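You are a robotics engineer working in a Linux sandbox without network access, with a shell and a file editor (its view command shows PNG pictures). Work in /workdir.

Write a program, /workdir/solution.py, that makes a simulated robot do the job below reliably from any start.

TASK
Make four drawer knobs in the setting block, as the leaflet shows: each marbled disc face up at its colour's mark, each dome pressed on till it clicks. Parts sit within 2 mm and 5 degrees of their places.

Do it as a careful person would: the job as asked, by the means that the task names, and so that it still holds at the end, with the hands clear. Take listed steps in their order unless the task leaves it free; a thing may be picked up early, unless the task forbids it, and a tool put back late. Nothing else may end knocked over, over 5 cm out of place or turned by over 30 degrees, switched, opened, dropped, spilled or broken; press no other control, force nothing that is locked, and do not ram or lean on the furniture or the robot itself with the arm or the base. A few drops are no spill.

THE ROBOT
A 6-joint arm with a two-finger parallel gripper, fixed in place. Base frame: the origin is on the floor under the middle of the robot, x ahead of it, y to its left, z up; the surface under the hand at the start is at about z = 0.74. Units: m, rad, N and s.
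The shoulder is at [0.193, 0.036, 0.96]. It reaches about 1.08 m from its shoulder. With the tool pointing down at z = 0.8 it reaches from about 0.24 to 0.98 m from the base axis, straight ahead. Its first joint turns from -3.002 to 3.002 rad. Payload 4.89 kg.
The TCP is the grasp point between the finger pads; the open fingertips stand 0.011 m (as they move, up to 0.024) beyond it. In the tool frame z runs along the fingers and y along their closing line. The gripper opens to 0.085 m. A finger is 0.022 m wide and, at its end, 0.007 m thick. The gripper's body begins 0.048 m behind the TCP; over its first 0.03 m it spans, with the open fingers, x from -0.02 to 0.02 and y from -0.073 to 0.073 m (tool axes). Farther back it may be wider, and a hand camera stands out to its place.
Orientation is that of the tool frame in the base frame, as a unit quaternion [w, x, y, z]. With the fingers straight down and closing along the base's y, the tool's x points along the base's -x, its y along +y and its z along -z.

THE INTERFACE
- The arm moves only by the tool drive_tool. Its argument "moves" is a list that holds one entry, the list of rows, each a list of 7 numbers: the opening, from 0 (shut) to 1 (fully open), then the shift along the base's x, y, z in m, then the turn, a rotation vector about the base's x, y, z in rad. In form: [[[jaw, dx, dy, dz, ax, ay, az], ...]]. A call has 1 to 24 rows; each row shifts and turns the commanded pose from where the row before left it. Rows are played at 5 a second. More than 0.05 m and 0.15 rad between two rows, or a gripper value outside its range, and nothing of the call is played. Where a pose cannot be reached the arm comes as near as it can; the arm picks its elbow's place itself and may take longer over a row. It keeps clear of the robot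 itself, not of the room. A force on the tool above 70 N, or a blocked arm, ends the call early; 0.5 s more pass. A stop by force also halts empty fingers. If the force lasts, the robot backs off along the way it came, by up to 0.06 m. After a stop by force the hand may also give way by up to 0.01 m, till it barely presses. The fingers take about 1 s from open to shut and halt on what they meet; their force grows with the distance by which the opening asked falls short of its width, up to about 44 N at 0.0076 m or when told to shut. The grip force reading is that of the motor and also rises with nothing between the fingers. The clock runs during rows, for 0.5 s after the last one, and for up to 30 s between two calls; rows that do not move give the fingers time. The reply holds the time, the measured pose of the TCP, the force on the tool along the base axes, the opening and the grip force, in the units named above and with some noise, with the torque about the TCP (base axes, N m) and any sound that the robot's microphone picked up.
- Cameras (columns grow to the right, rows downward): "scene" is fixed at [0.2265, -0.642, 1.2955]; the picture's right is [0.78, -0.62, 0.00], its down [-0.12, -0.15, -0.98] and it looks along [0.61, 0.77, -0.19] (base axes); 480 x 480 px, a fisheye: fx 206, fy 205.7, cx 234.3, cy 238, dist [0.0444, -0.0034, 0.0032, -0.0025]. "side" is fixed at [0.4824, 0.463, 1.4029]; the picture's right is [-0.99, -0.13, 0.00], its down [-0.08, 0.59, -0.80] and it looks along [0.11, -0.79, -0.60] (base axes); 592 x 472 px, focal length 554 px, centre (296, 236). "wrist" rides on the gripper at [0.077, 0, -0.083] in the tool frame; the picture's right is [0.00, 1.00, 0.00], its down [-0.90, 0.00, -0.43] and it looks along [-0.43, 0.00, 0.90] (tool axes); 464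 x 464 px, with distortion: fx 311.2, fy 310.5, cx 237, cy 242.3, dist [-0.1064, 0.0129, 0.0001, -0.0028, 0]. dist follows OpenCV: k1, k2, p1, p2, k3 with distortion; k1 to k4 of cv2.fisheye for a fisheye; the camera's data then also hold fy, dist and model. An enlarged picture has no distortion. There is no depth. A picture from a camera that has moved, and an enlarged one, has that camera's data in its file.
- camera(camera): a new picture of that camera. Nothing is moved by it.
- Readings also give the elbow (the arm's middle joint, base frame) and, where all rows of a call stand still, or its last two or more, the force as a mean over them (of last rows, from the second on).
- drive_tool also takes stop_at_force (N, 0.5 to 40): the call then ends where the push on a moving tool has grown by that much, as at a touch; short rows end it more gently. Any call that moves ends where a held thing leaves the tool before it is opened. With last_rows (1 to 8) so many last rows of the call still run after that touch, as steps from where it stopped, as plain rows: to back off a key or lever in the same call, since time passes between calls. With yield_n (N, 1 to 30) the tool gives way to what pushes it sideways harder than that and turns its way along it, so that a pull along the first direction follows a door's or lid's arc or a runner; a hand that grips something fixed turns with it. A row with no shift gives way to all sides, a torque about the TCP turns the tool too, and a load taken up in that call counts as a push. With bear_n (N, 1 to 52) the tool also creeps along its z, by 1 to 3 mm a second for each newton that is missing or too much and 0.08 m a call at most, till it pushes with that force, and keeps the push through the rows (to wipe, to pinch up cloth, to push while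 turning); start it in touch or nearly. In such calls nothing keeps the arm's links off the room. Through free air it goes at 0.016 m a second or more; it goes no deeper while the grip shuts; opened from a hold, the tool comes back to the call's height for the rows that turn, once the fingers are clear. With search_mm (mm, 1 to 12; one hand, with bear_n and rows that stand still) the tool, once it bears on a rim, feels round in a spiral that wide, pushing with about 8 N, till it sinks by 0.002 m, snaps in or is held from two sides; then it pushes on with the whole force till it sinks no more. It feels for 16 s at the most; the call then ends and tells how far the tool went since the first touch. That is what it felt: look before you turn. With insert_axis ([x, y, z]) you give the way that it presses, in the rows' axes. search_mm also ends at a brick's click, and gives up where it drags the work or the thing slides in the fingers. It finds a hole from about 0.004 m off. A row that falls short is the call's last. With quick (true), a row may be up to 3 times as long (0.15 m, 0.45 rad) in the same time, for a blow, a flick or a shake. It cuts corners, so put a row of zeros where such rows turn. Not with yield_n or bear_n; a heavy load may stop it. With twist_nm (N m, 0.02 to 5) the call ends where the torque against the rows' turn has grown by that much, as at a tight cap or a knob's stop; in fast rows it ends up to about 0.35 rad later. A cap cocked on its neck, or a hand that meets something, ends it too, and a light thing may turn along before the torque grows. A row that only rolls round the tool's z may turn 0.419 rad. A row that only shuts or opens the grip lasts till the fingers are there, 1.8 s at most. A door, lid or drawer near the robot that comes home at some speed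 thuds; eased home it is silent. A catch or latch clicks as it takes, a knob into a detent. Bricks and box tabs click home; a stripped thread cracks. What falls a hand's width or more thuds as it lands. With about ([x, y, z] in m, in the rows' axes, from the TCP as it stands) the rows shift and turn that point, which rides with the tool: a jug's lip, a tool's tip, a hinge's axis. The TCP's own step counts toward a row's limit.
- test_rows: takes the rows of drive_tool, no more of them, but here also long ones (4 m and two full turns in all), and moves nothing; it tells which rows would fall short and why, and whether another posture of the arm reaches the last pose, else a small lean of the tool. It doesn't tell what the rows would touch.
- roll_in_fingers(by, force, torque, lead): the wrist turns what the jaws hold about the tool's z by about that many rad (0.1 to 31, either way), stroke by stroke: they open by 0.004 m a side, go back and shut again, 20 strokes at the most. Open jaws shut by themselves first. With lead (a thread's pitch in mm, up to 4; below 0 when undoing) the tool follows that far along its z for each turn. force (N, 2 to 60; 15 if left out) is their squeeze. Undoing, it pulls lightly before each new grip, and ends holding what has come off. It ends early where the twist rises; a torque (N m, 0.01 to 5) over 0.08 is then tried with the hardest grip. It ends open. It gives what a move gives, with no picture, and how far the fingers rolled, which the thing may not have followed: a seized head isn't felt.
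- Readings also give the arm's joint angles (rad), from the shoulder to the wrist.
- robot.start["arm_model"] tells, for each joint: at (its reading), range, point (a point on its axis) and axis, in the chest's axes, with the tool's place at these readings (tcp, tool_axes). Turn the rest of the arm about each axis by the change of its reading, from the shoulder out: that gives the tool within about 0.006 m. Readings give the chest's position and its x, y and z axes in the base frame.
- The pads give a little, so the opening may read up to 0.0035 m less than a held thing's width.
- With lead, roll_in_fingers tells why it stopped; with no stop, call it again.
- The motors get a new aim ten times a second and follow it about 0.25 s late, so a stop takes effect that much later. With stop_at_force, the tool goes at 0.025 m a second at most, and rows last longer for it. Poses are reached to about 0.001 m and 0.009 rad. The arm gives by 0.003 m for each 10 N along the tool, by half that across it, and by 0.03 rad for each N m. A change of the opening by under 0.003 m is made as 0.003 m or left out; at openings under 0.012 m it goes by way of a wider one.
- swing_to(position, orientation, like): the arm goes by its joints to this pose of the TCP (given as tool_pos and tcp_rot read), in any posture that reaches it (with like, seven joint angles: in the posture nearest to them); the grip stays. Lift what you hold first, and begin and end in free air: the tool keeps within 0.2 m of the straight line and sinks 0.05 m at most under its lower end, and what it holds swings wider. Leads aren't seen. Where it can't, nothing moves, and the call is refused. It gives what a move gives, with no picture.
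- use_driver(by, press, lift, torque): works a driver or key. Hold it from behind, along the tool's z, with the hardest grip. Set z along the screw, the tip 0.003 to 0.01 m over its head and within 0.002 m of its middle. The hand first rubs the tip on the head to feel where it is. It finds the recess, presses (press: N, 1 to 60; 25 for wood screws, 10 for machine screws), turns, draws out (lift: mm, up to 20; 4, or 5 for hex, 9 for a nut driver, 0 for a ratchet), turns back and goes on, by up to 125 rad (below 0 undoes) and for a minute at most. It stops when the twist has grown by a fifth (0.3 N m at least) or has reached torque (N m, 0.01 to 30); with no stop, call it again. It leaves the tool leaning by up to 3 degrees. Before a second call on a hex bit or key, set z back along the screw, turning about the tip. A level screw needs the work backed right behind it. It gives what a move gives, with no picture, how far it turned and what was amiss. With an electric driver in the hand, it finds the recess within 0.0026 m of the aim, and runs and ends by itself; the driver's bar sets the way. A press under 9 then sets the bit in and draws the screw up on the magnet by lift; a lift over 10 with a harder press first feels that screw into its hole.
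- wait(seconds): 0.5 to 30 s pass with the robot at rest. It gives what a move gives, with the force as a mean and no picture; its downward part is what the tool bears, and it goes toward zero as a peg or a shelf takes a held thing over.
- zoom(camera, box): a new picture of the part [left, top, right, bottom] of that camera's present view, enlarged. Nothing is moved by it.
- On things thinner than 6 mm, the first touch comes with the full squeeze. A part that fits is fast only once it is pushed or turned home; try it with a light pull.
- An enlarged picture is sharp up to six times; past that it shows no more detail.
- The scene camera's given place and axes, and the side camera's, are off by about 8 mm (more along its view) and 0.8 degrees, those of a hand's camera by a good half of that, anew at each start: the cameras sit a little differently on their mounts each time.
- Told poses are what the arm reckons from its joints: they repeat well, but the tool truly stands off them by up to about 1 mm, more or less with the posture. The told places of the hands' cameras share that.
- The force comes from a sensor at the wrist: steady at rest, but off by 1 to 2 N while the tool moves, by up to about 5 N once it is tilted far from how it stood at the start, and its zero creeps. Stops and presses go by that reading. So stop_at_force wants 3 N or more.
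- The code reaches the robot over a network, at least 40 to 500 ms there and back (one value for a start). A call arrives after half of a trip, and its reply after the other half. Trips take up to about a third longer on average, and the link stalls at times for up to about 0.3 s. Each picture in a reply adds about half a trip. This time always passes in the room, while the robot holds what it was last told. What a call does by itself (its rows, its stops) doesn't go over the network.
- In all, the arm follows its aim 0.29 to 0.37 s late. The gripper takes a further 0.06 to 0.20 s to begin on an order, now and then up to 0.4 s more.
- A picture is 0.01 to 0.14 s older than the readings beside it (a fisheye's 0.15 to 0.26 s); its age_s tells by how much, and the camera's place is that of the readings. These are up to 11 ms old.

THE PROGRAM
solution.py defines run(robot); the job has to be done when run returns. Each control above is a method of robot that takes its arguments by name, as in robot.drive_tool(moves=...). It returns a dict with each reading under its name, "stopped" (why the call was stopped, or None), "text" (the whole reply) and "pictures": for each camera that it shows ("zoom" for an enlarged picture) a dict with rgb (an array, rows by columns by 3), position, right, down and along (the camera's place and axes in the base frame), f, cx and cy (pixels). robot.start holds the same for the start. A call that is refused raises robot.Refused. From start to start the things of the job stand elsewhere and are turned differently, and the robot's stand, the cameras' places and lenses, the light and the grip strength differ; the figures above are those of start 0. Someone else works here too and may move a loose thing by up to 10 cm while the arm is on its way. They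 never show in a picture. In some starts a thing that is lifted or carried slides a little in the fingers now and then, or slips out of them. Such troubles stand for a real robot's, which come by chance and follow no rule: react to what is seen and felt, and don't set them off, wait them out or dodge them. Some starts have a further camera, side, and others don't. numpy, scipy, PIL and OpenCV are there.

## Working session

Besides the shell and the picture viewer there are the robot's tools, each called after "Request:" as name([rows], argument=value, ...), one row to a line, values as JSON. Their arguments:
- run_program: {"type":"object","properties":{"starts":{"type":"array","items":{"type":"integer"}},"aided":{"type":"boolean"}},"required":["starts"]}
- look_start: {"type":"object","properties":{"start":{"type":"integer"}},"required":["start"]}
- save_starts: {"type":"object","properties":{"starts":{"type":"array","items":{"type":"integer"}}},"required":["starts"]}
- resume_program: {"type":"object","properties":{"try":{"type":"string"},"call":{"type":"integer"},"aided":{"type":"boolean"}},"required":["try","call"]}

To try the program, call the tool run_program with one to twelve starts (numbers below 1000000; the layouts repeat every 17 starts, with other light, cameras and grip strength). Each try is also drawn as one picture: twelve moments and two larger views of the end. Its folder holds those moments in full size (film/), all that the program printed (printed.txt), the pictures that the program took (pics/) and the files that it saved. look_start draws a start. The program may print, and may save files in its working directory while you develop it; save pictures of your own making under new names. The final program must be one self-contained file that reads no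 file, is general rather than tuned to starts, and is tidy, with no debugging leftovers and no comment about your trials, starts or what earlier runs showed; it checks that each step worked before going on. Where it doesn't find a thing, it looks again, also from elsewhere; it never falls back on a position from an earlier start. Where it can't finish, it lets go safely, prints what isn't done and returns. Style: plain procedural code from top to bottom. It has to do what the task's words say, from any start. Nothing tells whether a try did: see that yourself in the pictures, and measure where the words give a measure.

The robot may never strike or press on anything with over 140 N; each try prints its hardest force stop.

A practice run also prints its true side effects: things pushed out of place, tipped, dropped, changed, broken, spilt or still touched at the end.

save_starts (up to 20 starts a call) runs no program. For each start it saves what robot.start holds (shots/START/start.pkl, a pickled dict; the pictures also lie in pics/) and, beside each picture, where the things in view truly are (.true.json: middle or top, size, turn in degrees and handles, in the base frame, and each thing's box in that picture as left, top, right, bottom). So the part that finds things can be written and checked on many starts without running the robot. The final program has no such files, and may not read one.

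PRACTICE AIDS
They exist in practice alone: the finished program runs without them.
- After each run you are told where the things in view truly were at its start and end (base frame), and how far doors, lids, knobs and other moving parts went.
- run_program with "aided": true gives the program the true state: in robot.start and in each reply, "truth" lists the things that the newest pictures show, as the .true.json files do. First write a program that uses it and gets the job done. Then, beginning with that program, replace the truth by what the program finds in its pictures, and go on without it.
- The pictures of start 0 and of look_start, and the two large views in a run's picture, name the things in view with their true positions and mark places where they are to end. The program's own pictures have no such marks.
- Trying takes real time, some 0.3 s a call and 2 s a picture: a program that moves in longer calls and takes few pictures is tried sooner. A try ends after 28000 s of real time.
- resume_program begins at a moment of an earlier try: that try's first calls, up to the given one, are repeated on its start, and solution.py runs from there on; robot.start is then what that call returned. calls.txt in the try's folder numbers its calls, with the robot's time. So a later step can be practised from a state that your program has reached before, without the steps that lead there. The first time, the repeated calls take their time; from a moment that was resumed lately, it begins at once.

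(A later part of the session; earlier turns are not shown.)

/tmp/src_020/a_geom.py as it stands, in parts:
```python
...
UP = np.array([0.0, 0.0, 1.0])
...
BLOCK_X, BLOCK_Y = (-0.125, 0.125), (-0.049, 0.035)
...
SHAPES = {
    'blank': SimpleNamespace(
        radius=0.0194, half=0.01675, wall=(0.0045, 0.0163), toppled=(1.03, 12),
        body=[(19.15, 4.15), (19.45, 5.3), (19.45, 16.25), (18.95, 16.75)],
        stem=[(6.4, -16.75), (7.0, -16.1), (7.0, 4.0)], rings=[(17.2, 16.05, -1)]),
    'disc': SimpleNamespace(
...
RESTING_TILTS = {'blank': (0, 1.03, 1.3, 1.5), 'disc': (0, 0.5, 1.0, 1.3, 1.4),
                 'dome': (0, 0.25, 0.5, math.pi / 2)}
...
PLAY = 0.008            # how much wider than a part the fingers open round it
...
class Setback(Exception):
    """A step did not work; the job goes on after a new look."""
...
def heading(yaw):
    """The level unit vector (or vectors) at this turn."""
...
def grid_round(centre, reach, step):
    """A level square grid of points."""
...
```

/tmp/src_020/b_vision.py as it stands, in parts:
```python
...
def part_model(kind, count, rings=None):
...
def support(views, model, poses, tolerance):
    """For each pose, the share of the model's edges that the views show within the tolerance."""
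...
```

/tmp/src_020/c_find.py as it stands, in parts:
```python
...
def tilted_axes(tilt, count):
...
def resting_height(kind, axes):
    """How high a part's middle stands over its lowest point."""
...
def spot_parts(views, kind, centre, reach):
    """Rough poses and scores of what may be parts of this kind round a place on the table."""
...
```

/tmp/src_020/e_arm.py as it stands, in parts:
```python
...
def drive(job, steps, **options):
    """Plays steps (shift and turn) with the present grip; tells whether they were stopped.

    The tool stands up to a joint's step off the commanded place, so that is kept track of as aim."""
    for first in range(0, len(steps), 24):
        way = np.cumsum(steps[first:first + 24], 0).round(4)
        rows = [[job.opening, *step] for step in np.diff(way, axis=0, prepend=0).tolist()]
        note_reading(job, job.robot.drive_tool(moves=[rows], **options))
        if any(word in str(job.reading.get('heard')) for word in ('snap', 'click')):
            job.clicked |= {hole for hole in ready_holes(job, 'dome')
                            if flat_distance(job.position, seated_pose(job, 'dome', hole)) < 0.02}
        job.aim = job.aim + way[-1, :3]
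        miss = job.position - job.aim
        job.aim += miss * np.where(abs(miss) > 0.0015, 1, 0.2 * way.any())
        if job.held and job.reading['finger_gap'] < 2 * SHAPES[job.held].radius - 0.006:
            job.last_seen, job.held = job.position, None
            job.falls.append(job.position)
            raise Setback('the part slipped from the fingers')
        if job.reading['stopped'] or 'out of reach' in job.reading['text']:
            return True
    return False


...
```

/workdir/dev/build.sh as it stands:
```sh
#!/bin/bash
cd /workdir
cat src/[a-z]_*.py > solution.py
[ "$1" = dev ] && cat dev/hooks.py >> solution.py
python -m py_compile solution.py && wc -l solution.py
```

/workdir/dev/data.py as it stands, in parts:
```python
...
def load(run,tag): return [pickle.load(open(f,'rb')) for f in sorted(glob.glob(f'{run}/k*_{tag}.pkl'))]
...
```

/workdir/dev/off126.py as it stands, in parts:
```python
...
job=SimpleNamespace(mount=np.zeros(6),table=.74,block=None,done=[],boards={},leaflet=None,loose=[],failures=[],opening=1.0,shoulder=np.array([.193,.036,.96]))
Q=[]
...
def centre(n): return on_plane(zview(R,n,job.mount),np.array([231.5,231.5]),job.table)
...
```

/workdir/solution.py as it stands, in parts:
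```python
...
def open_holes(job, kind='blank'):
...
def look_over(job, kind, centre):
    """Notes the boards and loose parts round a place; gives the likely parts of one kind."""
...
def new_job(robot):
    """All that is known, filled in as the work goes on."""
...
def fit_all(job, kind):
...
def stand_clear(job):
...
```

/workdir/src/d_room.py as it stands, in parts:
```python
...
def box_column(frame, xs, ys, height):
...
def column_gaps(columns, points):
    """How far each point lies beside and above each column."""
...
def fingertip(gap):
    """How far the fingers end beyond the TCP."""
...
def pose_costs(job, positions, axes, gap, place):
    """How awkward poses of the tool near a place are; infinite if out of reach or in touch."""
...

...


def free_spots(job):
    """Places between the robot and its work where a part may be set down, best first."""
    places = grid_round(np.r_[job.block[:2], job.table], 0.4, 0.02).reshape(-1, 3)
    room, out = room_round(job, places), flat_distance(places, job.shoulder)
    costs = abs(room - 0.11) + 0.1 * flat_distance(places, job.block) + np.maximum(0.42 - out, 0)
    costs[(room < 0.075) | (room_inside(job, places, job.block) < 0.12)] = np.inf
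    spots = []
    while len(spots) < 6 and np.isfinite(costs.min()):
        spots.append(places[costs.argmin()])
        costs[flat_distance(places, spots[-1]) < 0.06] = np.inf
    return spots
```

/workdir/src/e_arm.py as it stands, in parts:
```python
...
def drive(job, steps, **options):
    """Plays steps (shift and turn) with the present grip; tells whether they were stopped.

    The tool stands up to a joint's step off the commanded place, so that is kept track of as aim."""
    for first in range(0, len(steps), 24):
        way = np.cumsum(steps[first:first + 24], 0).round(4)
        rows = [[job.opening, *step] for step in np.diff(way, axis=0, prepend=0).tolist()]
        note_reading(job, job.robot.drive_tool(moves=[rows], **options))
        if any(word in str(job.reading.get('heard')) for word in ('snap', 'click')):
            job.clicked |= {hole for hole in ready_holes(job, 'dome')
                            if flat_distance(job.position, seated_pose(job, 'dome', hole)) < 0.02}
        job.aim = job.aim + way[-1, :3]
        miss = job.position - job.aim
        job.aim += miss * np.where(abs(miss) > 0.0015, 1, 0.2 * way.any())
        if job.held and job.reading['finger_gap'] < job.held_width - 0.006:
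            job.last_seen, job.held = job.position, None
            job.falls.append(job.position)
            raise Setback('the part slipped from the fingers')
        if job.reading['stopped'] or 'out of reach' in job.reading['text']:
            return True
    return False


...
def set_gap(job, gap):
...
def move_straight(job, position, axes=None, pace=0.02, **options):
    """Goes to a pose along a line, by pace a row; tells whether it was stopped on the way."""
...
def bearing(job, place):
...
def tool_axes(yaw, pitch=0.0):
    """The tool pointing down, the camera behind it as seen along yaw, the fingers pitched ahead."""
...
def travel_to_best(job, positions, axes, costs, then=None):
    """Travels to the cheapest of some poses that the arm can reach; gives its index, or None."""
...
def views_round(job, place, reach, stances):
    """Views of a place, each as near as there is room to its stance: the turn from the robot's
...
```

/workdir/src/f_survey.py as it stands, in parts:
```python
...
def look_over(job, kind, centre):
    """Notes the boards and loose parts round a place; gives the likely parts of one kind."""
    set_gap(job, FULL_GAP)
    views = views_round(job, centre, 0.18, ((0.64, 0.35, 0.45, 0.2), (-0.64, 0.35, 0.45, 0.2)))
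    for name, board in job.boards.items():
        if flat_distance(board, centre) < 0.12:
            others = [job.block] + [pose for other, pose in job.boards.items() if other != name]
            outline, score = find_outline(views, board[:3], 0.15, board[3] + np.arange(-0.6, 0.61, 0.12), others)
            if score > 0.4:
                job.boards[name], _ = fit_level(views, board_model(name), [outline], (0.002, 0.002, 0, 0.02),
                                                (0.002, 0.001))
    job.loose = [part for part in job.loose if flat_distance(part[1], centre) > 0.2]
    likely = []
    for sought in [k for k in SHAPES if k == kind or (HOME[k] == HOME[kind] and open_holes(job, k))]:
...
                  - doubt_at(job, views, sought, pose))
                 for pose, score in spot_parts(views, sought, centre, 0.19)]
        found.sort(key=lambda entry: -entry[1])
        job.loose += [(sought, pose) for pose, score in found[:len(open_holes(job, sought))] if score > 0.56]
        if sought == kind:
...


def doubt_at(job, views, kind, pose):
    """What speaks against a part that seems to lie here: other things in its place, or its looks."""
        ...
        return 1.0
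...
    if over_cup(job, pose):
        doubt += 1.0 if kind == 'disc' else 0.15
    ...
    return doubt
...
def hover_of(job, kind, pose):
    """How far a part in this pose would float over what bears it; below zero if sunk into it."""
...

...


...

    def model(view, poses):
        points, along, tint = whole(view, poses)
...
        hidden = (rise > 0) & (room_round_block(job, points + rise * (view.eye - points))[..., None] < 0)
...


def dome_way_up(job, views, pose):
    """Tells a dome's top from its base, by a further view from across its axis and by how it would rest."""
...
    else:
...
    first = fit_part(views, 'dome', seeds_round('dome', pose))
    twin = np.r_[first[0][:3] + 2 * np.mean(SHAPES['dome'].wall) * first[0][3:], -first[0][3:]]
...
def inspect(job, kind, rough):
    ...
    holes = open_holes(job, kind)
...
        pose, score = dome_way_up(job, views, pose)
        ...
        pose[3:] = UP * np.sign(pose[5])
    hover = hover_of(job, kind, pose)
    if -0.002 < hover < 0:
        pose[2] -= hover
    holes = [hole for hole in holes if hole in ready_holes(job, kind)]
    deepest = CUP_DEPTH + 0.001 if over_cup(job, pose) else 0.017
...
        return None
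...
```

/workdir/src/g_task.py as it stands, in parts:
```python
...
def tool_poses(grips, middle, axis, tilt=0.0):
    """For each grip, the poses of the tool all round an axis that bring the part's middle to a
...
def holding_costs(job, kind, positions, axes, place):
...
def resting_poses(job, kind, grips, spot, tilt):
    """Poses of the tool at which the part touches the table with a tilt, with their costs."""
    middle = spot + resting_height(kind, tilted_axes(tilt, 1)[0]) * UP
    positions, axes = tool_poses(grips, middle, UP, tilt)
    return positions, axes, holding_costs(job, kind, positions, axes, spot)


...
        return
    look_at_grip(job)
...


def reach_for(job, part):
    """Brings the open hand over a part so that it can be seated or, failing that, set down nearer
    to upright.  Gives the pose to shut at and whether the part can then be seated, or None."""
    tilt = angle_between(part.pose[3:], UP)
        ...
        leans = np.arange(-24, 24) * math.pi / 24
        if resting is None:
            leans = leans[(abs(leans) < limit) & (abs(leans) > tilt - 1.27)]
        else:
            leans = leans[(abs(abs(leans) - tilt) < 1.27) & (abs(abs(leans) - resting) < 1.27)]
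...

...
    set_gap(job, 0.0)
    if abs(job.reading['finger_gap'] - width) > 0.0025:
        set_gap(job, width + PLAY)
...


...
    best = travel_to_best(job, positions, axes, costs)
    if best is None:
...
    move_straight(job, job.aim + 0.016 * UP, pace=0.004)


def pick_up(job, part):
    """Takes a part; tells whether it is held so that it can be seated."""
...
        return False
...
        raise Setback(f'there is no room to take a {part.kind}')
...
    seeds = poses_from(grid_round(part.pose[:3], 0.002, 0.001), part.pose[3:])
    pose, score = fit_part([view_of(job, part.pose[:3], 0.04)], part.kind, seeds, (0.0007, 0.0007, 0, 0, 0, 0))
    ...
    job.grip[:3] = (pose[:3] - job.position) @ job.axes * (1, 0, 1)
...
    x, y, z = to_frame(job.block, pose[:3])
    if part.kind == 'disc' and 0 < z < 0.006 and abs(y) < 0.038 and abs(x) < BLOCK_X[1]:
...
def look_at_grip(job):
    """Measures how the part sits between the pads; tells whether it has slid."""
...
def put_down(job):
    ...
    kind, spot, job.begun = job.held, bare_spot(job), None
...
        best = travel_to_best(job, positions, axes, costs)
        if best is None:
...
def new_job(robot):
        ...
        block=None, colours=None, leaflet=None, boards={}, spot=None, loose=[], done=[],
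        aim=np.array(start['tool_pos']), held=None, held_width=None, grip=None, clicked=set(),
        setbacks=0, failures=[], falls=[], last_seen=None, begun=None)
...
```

```bash
cd /workdir && python - <<'E'
def edit(p,*pairs):
    s=open(p).read()
    for a,b in pairs:
        assert s.count(a)==1,a
        s=s.replace(a,b)
    open(p,'w').write(s)
edit('src/f_survey.py',
("""    hover = hover_of(job, kind, pose)
    doubt = min(20 * abs(hover - np.clip(hover, -0.017 if kind == 'blank' else -0.004, 0.004)), 0.3)
""","""    sunk = sunk_by(job, kind, pose) - (0.017 if kind == 'blank' else 0.004)
    doubt = np.clip(20 * max(hover_of(job, kind, pose) - 0.004, sunk), 0, 0.3)
"""),
("""def dome_way_up(""",'''def sunk_by(job, kind, pose):
    """How deep a part in this pose would be sunk into something, not just touching its side."""
    shifts = np.pad(grid_round(0 * UP, 0.003, 0.003).reshape(-1, 3), ((0, 0), (0, 3)))
    return -max(hover_of(job, kind, pose + shift) for shift in shifts)


def support_past_block(job, views, kind, pose, tolerance):
    """The support for a part, in which the edges that the block hides count for little."""
    whole, block = part_model(kind, 72), np.array([box_column(job.block, BLOCK_X, BLOCK_Y, 0)])

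    def model(view, poses):
        points, along, tint = whole(view, poses)
        rise = (job.block[2] - points[..., 2:]) / (view.eye[2] - points[..., 2:])
        hidden = (rise > 0) & (column_gaps(block, points + rise * (view.eye - points))[0] < 0)
        return points, along * np.where(hidden, 0.25, 1), tint
    return support(views, model, pose[None], tolerance)[0]


def dome_way_up('''),
("""    stance = (0, 0.22, 1.05, 0.4) if abs(pose[5]) > 0.5 else (0, 0.21, 0.05, 0)
    views = views + views_round(job, pose[:3], 0.045, [stance])
""","""    if abs(pose[5]) > 0.5:
        views = views + views_round(job, pose[:3], 0.045, [(0, 0.22, 1.05, 0.4)])
    else:
        views = views + views_round(job, pose[:3] + 0.018 * pose[3:], 0.045, [(0, 0.21, 0, 0)])
"""),
("""        found = [(pose, score - doubt_at(job, views, sought, pose))
                 for pose, score in spot_parts(views, sought, centre, 0.19)]
""","""        found = [(pose, max(score, support_past_block(job, views, sought, pose, 0.001))
                  - doubt_at(job, views, sought, pose))
                 for pose, score in spot_parts(views, sought, centre, 0.19)]
"""),
("""    if kind == 'dome' and score > 0.45:""","""    if kind == 'dome' and max(score, support_past_block(job, views, kind, pose, 0.0003)) > 0.45:"""),
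("""    if score < 0.55 or hover < -deepest or not holes:""","""    if room_round_block(job, pose) < 0.04:
        score = max(score, support_past_block(job, views, kind, pose, 0.0003))
    if score < 0.55 or sunk_by(job, kind, pose) > deepest or not holes:"""),
("""    whole, block = part_model(kind, 72), np.array([box_column(job.block, BLOCK_X, BLOCK_Y, 0)])""","""    whole = part_model(kind, 72)"""),
("""(column_gaps(block, points + rise * (view.eye - points))[0] < 0)""","""(room_round_block(job, points + rise * (view.eye - points))[..., None] < 0)"""),
)
edit('src/d_room.py',
("""def free_spots(job):""","""def room_round_block(job, places):
    return column_gaps(np.array([box_column(job.block, BLOCK_X, BLOCK_Y, 0)]), places[..., :3])[0][..., 0]


def free_spots(job):"""))
edit('src/e_arm.py',
("job.reading['finger_gap'] < 2 * SHAPES[job.held].radius - 0.006:","job.reading['finger_gap'] < job.held_width - 0.006:"))
edit('src/g_task.py',
("""def pick_up(job, part):
    \"\"\"Takes a part; tells whether it is held so that it can be seated.\"\"\"
    width = 2 * SHAPES[part.kind].radius
    position, axes, seatable = reach_for(job, part)
""",'''def shut_on(job, kind, width):
    set_gap(job, 0.0)
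    if abs(job.reading['finger_gap'] - width) > 0.0025:
        set_gap(job, width + PLAY)
        raise Setback(f'the {kind} was not gripped as planned')
    job.held, job.held_width = kind, width


def take_by_faces(job, part):
    """Takes a dome that has rolled against something by its top and base."""
    width, yaw = 2 * SHAPES['dome'].half, math.atan2(part.pose[4], part.pose[3])
    side, pitch, x = np.array(list(itertools.product((-1, 1), (0, -0.3, 0.3), (0, -0.005, 0.005)))).T
    axes = np.array([tool_axes(*way) for way in zip(yaw + side * math.pi / 2, pitch)])
    middles = np.outer(x, (1, 0, 0)) + (0, 0, fingertip(width) - 0.007)
    positions = part.pose[:3] - (axes @ middles[..., None])[..., 0]
    costs = pose_costs(job, positions, axes, width + PLAY, part.pose) + abs(pitch) + 100 * abs(x)
    best = travel_to_best(job, positions, axes, costs)
    if best is None:
        raise Setback('there is no room to take a dome')
    set_gap(job, width + 2 * PLAY)
    if move_straight(job, positions[best], axes[best], 0.002, stop_at_force=4):
        raise Setback('the fingers do not get down beside the dome')
    job.grip = np.r_[middles[best], 0, -side[best], 0]
    shut_on(job, 'dome', width)
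    move_straight(job, job.aim + 0.016 * UP, pace=0.004)


def pick_up(job, part):
    """Takes a part; tells whether it is held so that it can be seated."""
    width, plan = 2 * SHAPES[part.kind].radius, reach_for(job, part)
    if plan is None and part.kind == 'dome' and abs(part.pose[5]) < 0.3:
        take_by_faces(job, part)
        return False
    if plan is None:
        raise Setback(f'there is no room to take a {part.kind}')
    position, axes, seatable = plan
'''),
("""    set_gap(job, 0.0)
    if abs(job.reading['finger_gap'] - width) > 0.0025:
        set_gap(job, width + PLAY)
        raise Setback(f'the {part.kind} was not gripped as planned')
    job.held = part.kind
""","""    shut_on(job, part.kind, width)
"""),
("""resting is None
    raise Setback(f'there is no room to take a {part.kind}')
""","""resting is None
    return None
"""),
("Gives the pose to shut at, and whether the part can then be seated.","Gives the pose to shut at and whether the part can then be seated, or None."),
("""    middle = spot + resting_height(kind, tilted_axes(tilt, 1)[0]) * UP
    positions, axes = tool_poses(grips, middle, UP, tilt)
    return positions, axes, holding_costs(job, kind, positions, axes, spot)
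""",'''    middle = spot + resting_height(kind, tilted_axes(tilt, 1)[0]) * UP
    positions, axes = tool_poses(grips, middle, UP, tilt)
    return positions, axes, holding_costs(job, kind, positions, axes, spot)


def ways_to_rest(job, spot):
    """Sets of poses of the tool at which the held part may be let go, with their costs; the best set first."""
    if abs(job.grip[4]) > 0.9:
        on_rim = np.r_[job.grip[:3], -UP]
        positions, axes = tool_poses(on_rim[None], spot + SHAPES[job.held].radius * UP, UP)
        askew = abs(axes[:, :, 0] @ heading(bearing(job, spot)))
        yield positions, axes, holding_costs(job, job.held, positions, axes, spot) + 2 * askew
        return
    look_at_grip(job)
    for tilt in (*RESTING_TILTS[job.held], 2.0, 2.5, math.pi):
        choices = [resting_poses(job, job.held, job.grip[None], spot, way) for way in (tilt, -tilt)]
        yield map(np.concatenate, zip(*choices))
'''),
("""    look_at_grip(job)
    for tilt in (*RESTING_TILTS[kind], 2.0, 2.5, math.pi):
        choices = [resting_poses(job, kind, job.grip[None], spot + 0.001 * UP, way) for way in (tilt, -tilt)]
        positions, axes, costs = map(np.concatenate, zip(*choices))
""","""    for positions, axes, costs in ways_to_rest(job, spot + 0.001 * UP):
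"""),
("held=None, grip=None,","held=None, held_width=None, grip=None,"),
)
E
dev/build.sh; python dev/lint.py; python dev/off126.py | cut -c1-150; python dev/off103.py | grep -e '->'; cat dev/resume.py
```

```text
1726 solution.py
unused ['run']
survey unused set() missing {'setback'} shadow set()
fit_all unused set() missing {'setback'} shadow set()
long [] lines 1726
[] None
   rough [ 477.  -601.   755.2] tilt 95 score 0.51 doubt 0.00
126 ['[ 477.  -601.   755.2] tilt 95']
130 ['[ 556.9 -412.1  768.9] tilt 115', '[ 515.7 -455.3  767.4] tilt 65']
   rough [ 476. -601.  758.] tilt 90 score 0.69 doubt 0.00
135 ['[ 476. -601.  758.] tilt 90', '[ 559.6 -414.8  764.5] tilt 96']
    fit 2 [ 475.2 -600.4  755.7] tilt 89 0.52 hover -18.1
    fit 3 [ 474.8 -600.3  755.5] tilt 89 0.46 hover -21.2
    fit 3 [ 477.6 -598.1  755.8] tilt 92 0.47 hover -20.5
  -> None
   rough [ 474.6 -601.   756.7] tilt 89 score 0.74 doubt 0.00
143 ['[ 474.6 -601.   756.7] tilt 89']
   rough [ 474.4 -600.5  757.4] tilt 89 score 0.64 doubt 0.00
151 ['[ 474.4 -600.5  757.4] tilt 89']
   rough [ 477.7 -600.2  755.3] tilt 95 score 0.55 doubt 0.00
155 ['[ 508.6 -452.1  773.3] tilt 78', '[ 477.7 -600.2  755.3] tilt 95']
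   rough [ 483.5 -598.3  761.3] tilt 82 score 0.51 doubt 0.02
191 ['[ 563.2 -415.1  765.1] tilt 72', '[ 483.5 -598.3  761.3] tilt 82', '[ 512.9 -453.7  769.4] tilt 72']
    fit 2 [ 475.3 -600.2  755.7] tilt 90 0.56 hover -20.9
    fit 3 [ 475.2 -600.   755.7] tilt 91 0.52 hover -20.9
    fit 3 [ 477.6 -598.2  755.5] tilt 92 0.49 hover -20.7
  -> [ 475.2 -600.   755.7] tilt 91
  -> [ 416.9 -356.3  751.9] tilt 154
  -> None
  -> None
  -> None
  -> None
  -> None
# resume.py RUN call scenario.py : builds solution.py that resumes with the job dumped at that call
import sys,os,pickle,glob
os.system('/workdir/dev/build.sh dev')
run,call,sc=sys.argv[1],int(sys.argv[2]),sys.argv[3]
f=glob.glob(f'/workdir/runs/{run}/job{call:04d}_*.pkl')[0]; d=pickle.load(open(f,'rb'))
shape=d['lens']['rgb'].shape; d['lens']=dict(d['lens']); import numpy as np
d['lens']['rgb']=np.zeros((*shape[:2],0)); d['reading']={k:v for k,v in d['reading'].items() if k in ('finger_gap',)}
open('/workdir/solution.py','a').write('\n_RESUME = %r\n'%pickle.dumps(d)+open(sc).read())
```

Request:
save_starts(starts=[126])

```text
shots/126: start.pkl, pics/000_scene.true.json, pics/000_wrist.true.json, pics/000_side.true.json
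```

```bash
cd /workdir && python - <<'E'
src=open('/workdir/dev/off126.py').read().split("_d=doubt_at")[0]
exec(src)
Q[:]=[124,125]; look_over(job,'dome',centre(124))
j=new_job(SimpleNamespace(start=pickle.load(open('/workdir/shots/126/start.pkl','rb'))))
for k in ('mount','table','block','colours','leaflet','boards','done'): setattr(j,k,getattr(job,k))
print(j.block,j.boards,j.leaflet,j.shoulder,j.colours)
pickle.dump({k:v for k,v in vars(j).items() if k!='robot'},open('/workdir/runs/020_start126/job0694_x.pkl','wb'))
E
sed -n 693,696p runs/020_start126/calls.txt; cat > dev/sc126.py <<'E'
_CAP = 330
def _scenario(job):
    job.aim = job.position.copy()
    job.last_seen = np.array([0.54, -0.62, 0.74])
    fit_all(job, 'dome')
    stand_clear(job)
    print(open_holes(job, 'dome'))
E
python dev/resume.py 020_start126 694 dev/sc126.py
```

```text
[ 0.51 -0.5   0.77 -2.44] {'domes': array([ 0.32, -0.7 ,  0.74,  4.07]), 'rack': array([ 0.72, -0.3 ,  0.74,  3.93])} [ 0.61 -0.63  0.74 -2.52] [0.06 0.   0.96] ('teal', 'purple', 'pink', 'gold')
693 983.1 s test_rows
694 986.2 s drive_tool
695 986.3 s zoom
696 988.1 s test_rows
1810 solution.py
```

Request:
resume_program(try="020_start126", call=694)

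```text
start 126: the program crashed; ended at 1039 s after 42 calls; force stops 0; side effects: none; picture: runs/022_start126/film.png
truly, at the start (base frame, m): knob setting block middle [0.506, -0.498, 0.756], turned -140.0 degrees; brass knob blank middle [0.842, -0.287, 0.757], turned 125.0 degrees; teal marbled disc middle [0.672, -0.296, 0.76], turned -135.0 degrees; brass knob blank middle [0.792, -0.337, 0.757], turned -5.0 degrees; purple marbled disc middle [0.754, -0.214, 0.76], turned -85.0 degrees; brass knob blank middle [0.725, -0.352, 0.766], turned -135.0 degrees; pink marbled disc middle [0.631, -0.337, 0.76], turned -35.0 degrees; brass knob blank middle [0.68, -0.396, 0.766], turned -135.0 degrees; gold marbled disc middle [0.713, -0.255, 0.76], turned 15.0 degrees; clear dome middle [0.29, -0.639, 0.757], turned 27.0 degrees; clear dome middle [0.197, -0.658, 0.748], turned -25.0 degrees; clear dome middle [0.313, -0.723, 0.757], turned -40.0 degrees; clear dome middle [0.272, -0.802, 0.757], turned 116.0 degrees
truly, at the end (base frame, m): knob setting block middle [0.506, -0.498, 0.756], turned -140.0 degrees; brass knob blank middle [0.535, -0.484, 0.775], turned 106.0 degrees; teal marbled disc middle [0.583, -0.445, 0.784], turned -147.0 degrees; brass knob blank middle [0.583, -0.445, 0.775], turned -15.0 degrees; purple marbled disc middle [0.535, -0.485, 0.784], turned -117.0 degrees; brass knob blank middle [0.44, -0.564, 0.775], turned -165.0 degrees; pink marbled disc middle [0.487, -0.525, 0.784], turned -50.0 degrees; brass knob blank middle [0.487, -0.524, 0.775], turned -158.0 degrees; gold marbled disc middle [0.44, -0.563, 0.784], turned -25.0 degrees; clear dome middle [0.535, -0.484, 0.795], turned -3.0 degrees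; clear dome middle [0.44, -0.564, 0.795], turned 59.0 degrees; clear dome middle [0.583, -0.445, 0.795], turned -20.0 degrees; clear dome middle [0.474, -0.601, 0.757], turned -53.0 degrees; blanks board middle [0.72, -0.303, 0.75], turned -135.0 degrees; knob leaflet middle [0.66, -0.709, 0.873], turned -145.0 degrees; dome board middle [0.322, -0.704, 0.749], turned -127.0 degrees
Traceback (most recent call last):
  File "solution.py", line 1799, in run
    if _RESUME: _resume(_Robot(robot))
                ~~~~~~~^^^^^^^^^^^^^^^
  File "solution.py", line 1810, in _resume
    _scenario(job)
    ~~~~~~~~~^^^^^
  File "solution.py", line 1817, in _scenario
    fit_all(job, 'dome')
    ~~~~~~~^^^^^^^^^^^^^
  File "solution.py", line 1703, in fit_all
    fit_one(job, kind)
    ~~~~~~~^^^^^^^^^^^
  File "solution.py", line 1763, in g
    try: r = f(*a, **k)
             ~^^^^^^^^^
  File "solution.py", line 1654, in fit_one
    seat(job, fetch(job, kind))
              ~~~~~^^^^^^^^^^^
  File "solution.py", line 1641, in fetch
    if pick_up(job, part):
       ~~~~~~~^^^^^^^^^^^
  File "solution.py", line 1763, in g
    try: r = f(*a, **k)
             ~^^^^^^^^^
  File "solution.py", line 1351, in pick_up
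    width, plan = 2 * SHAPES[part.kind].radius, reach_for(job, part)
                                                ~~~~~~~~~^^^^^^^^^^^
  File "solution.py", line 1768, in g
    if after and (msg := after(r, *a, **k)) is not False: _log(name, msg, '%.1fs' % (_time.process_time() - t))
                         ~~~~~^^^^^^^^^^^^
  File "solution.py", line 1781, in <lambda>
    _wrap('reach_for', lambda r, job, part: '%s %s grip %s seatable %s' % (_mm(r[0]), _ax(job, r[1]), _ps(job.grip), r[2]), lambda job, part: _dump(job, 'reach') + repr(part.pose.round(5).tolist()))
                                                                               ~^^^
TypeError: 'NoneType' object is not subscriptable
```

```bash
cd /workdir && sed -i "s/_wrap('reach_for', lambda r, job, part: '%s/_wrap('reach_for', lambda r, job, part: r and '%s/" dev/hooks.py && cut -c1-150 runs/022_start126/log.txt | tail -8; python dev/resume.py 020_start126 694 dev/sc126.py
```

```text
  File "solution.py", line 1768, in g
    if after and (msg := after(r, *a, **k)) is not False: _log(name, msg, '%.1fs' % (_time.process_time() - t))
                         ~~~~~^^^^^^^^^^^^
  File "solution.py", line 1781, in <lambda>
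    _wrap('reach_for', lambda r, job, part: '%s %s grip %s seatable %s' % (_mm(r[0]), _ax(job, r[1]), _ps(job.grip), r[2]), lambda job, part: _dump(jo
                                                                               ~^^^
TypeError: 'NoneType' object is not subscriptable

1810 solution.py
```

Request:
resume_program(try="020_start126", call=694)

```text
start 126: the program ran to its end; ended at 1164 s after 117 calls; force stops 0; side effects: none; picture: runs/023_start126/film.png
truly, at the start (base frame, m): knob setting block middle [0.506, -0.498, 0.756], turned -140.0 degrees; brass knob blank middle [0.842, -0.287, 0.757], turned 125.0 degrees; teal marbled disc middle [0.672, -0.296, 0.76], turned -135.0 degrees; brass knob blank middle [0.792, -0.337, 0.757], turned -5.0 degrees; purple marbled disc middle [0.754, -0.214, 0.76], turned -85.0 degrees; brass knob blank middle [0.725, -0.352, 0.766], turned -135.0 degrees; pink marbled disc middle [0.631, -0.337, 0.76], turned -35.0 degrees; brass knob blank middle [0.68, -0.396, 0.766], turned -135.0 degrees; gold marbled disc middle [0.713, -0.255, 0.76], turned 15.0 degrees; clear dome middle [0.29, -0.639, 0.757], turned 27.0 degrees; clear dome middle [0.197, -0.658, 0.748], turned -25.0 degrees; clear dome middle [0.313, -0.723, 0.757], turned -40.0 degrees; clear dome middle [0.272, -0.802, 0.757], turned 116.0 degrees
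truly, at the end (base frame, m): knob setting block middle [0.506, -0.498, 0.756], turned -140.0 degrees; brass knob blank middle [0.535, -0.484, 0.775], turned 106.0 degrees; teal marbled disc middle [0.583, -0.445, 0.784], turned -147.0 degrees; brass knob blank middle [0.583, -0.445, 0.775], turned -15.0 degrees; purple marbled disc middle [0.535, -0.485, 0.784], turned -117.0 degrees; brass knob blank middle [0.44, -0.564, 0.775], turned -165.0 degrees; pink marbled disc middle [0.487, -0.524, 0.784], turned -50.0 degrees; brass knob blank middle [0.487, -0.524, 0.775], turned -159.0 degrees; gold marbled disc middle [0.44, -0.563, 0.784], turned -25.0 degrees; clear dome middle [0.535, -0.484, 0.795], turned -3.0 degrees; clear dome middle [0.44, -0.564, 0.795], turned 59.0 degrees; clear dome middle [0.583, -0.445, 0.795], turned -20.0 degrees; clear dome middle [0.487, -0.524, 0.795], turned 174.0 degrees; knob leaflet middle [0.66, -0.709, 0.873], turned -145.0 degrees; dome board middle [0.322, -0.704, 0.749], turned -127.0 degrees; blanks board middle [0.72, -0.303, 0.75], turned -135.0 degrees
[]
```

```bash
cd /workdir && grep -v "drv\|trim\|spot_parts\|fit_level" runs/023_start126/log.txt | cut -c1-125 | head -42; dev/build.sh; python dev/lint.py; grep -c "DEV HOOKS" solution.py; mkdir -p /tmp/src_023 && cp src/*.py solution.py /tmp/src_023/
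```

```text
c0  fit_one> dome
c0   look_over> dome[540.0, -620.0, 738.8]
c6   look_over 489,-524,789 | 479,-600,754 1.9s
c12    fit_part [2, 3] dome [488.9, -530.1, 779.4] tilt 34.7 dir -82 0.45 hover -26.4 1.0s
c15    fit_part [2, 3, 4] dome [489.1, -523.9, 788.0] tilt 31.9 dir -66 0.42 hover -17.4 1.1s
c15    fit_part [2, 3, 4] dome [488.8, -522.4, 783.9] tilt 149.1 dir 114 0.40 hover -18.3 0.1s
c15   inspect None 2.4s
c21    fit_part [5, 6] dome [475.2, -600.3, 755.6] tilt 89.6 dir -142 0.58 hover -20.9 0.9s
c24    fit_part [5, 6, 7] dome [475.2, -600.4, 755.3] tilt 90.6 dir -142 0.53 hover -18.4 1.0s
c24    fit_part [5, 6, 7] dome [477.8, -598.2, 755.5] tilt 92.5 dir 38 0.50 hover -20.7 0.1s
c24   inspect ('[475.2, -600.4, 755.3] tilt 90.6 dir -142', 2) 2.1s
c24    reach_for> [0.47517, -0.60039, 0.75531, -0.78695, -0.61693, -0.01005]
c27     shows_bare_table True [431.8, -362.7, 738.8] 0.0s
c27    reach_for None 4.5s
c33    set_gap gap 0.0168 z 773.0 F [0.2 1.5 1.5] 0.0s
c34   pick_up gap 0.0168 4.6s
c34   put_down> 
c40   put_down [431.9, -363.1, 755.7] tilt 90.0 dir 140turn -86 lean [-0. -0.] 0.0s
c47    fit_part [9, 10] dome [437.2, -356.7, 756.1] tilt 88.7 dir 141 0.95 hover 0.3 0.8s
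c50    fit_part [9, 10, 11] dome [437.1, -356.7, 756.2] tilt 89.2 dir 140 0.77 hover 0.4 0.9s
c50    fit_part [9, 10, 11] dome [440.0, -359.1, 756.1] tilt 91.9 dir -39 0.65 hover 0.4 0.1s
c50   inspect ('[437.1, -356.7, 756.2] tilt 89.2 dir 140', 2) 1.9s
c50    reach_for> [0.43714, -0.35665, 0.75615, -0.77069, 0.63704, 0.01454]
c52    reach_for [424.0, -345.8, 768.8] turn 4 lean [  0. -37.] grip [-6.1, 0.0, 20.3] tilt 127.5 dir 0 seatable False 0.5s
c53    fit_part [12] dome [436.0, -356.5, 756.2] tilt 89.2 dir 140 0.91 hover 0.4 0.2s
c60    set_gap gap 0.0336 z 769.0 F [-1.3  1.2  1.1] 0.0s
c61   pick_up gap 0.0336 0.8s
c61   put_down> 
c62     fit_part [13] dome [-5.2, 0.0, 20.5] tilt 127.5 dir 0 0.81 0.2s
c62     fit_part [13] dome [-6.6, 0.3, 23.4] tilt 120.8 dir 0 0.93 0.3s
c62    look_at_grip False turn 4 lean [  0. -37.] est tilt 89.2 0.5s
c68   put_down [431.5, -362.2, 749.8] tilt 0.5 dir -122turn -15 lean [ 1. 53.] 0.5s
c75    fit_part [14, 15] dome [432.2, -362.2, 747.8] tilt 2.3 dir 122 0.86 hover 0.1 1.0s
c78    fit_part [14, 15, 16] dome [432.3, -362.3, 747.6] tilt 2.0 dir 145 0.82 hover -0.0 1.1s
c78    fit_part [14, 15, 16] dome [432.3, -362.3, 743.6] tilt 177.2 dir -47 0.80 hover -3.7 0.1s
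c78   inspect ('[432.3, -362.3, 747.6] tilt 0.0 dir 0', 2) 2.3s
c78    reach_for> [0.43225, -0.36225, 0.74763, 0.0, 0.0, 1.0]
c80    reach_for [432.3, -362.3, 768.0] turn -16 lean [0. 0.] grip [0.0, 0.0, 20.4] tilt 180.0 dir 0 seatable True 0.4s
c81    fit_part [17] dome [431.7, -362.1, 747.6] tilt 0.0 dir 0 0.89 hover 0.6 0.3s
c85    set_gap gap 0.0336 z 768.3 F [0.2 1.5 1.7] 0.0s
c86   pick_up gap 0.0336 0.7s
c89     fit_part [18] dome [0.1, 0.1, 20.5] tilt 180.0 dir 0 0.90 0.2s
1726 solution.py
unused ['run']
survey unused set() missing {'setback'} shadow set()
fit_all unused set() missing {'setback'} shadow set()
long [] lines 1726
[] None
0
```

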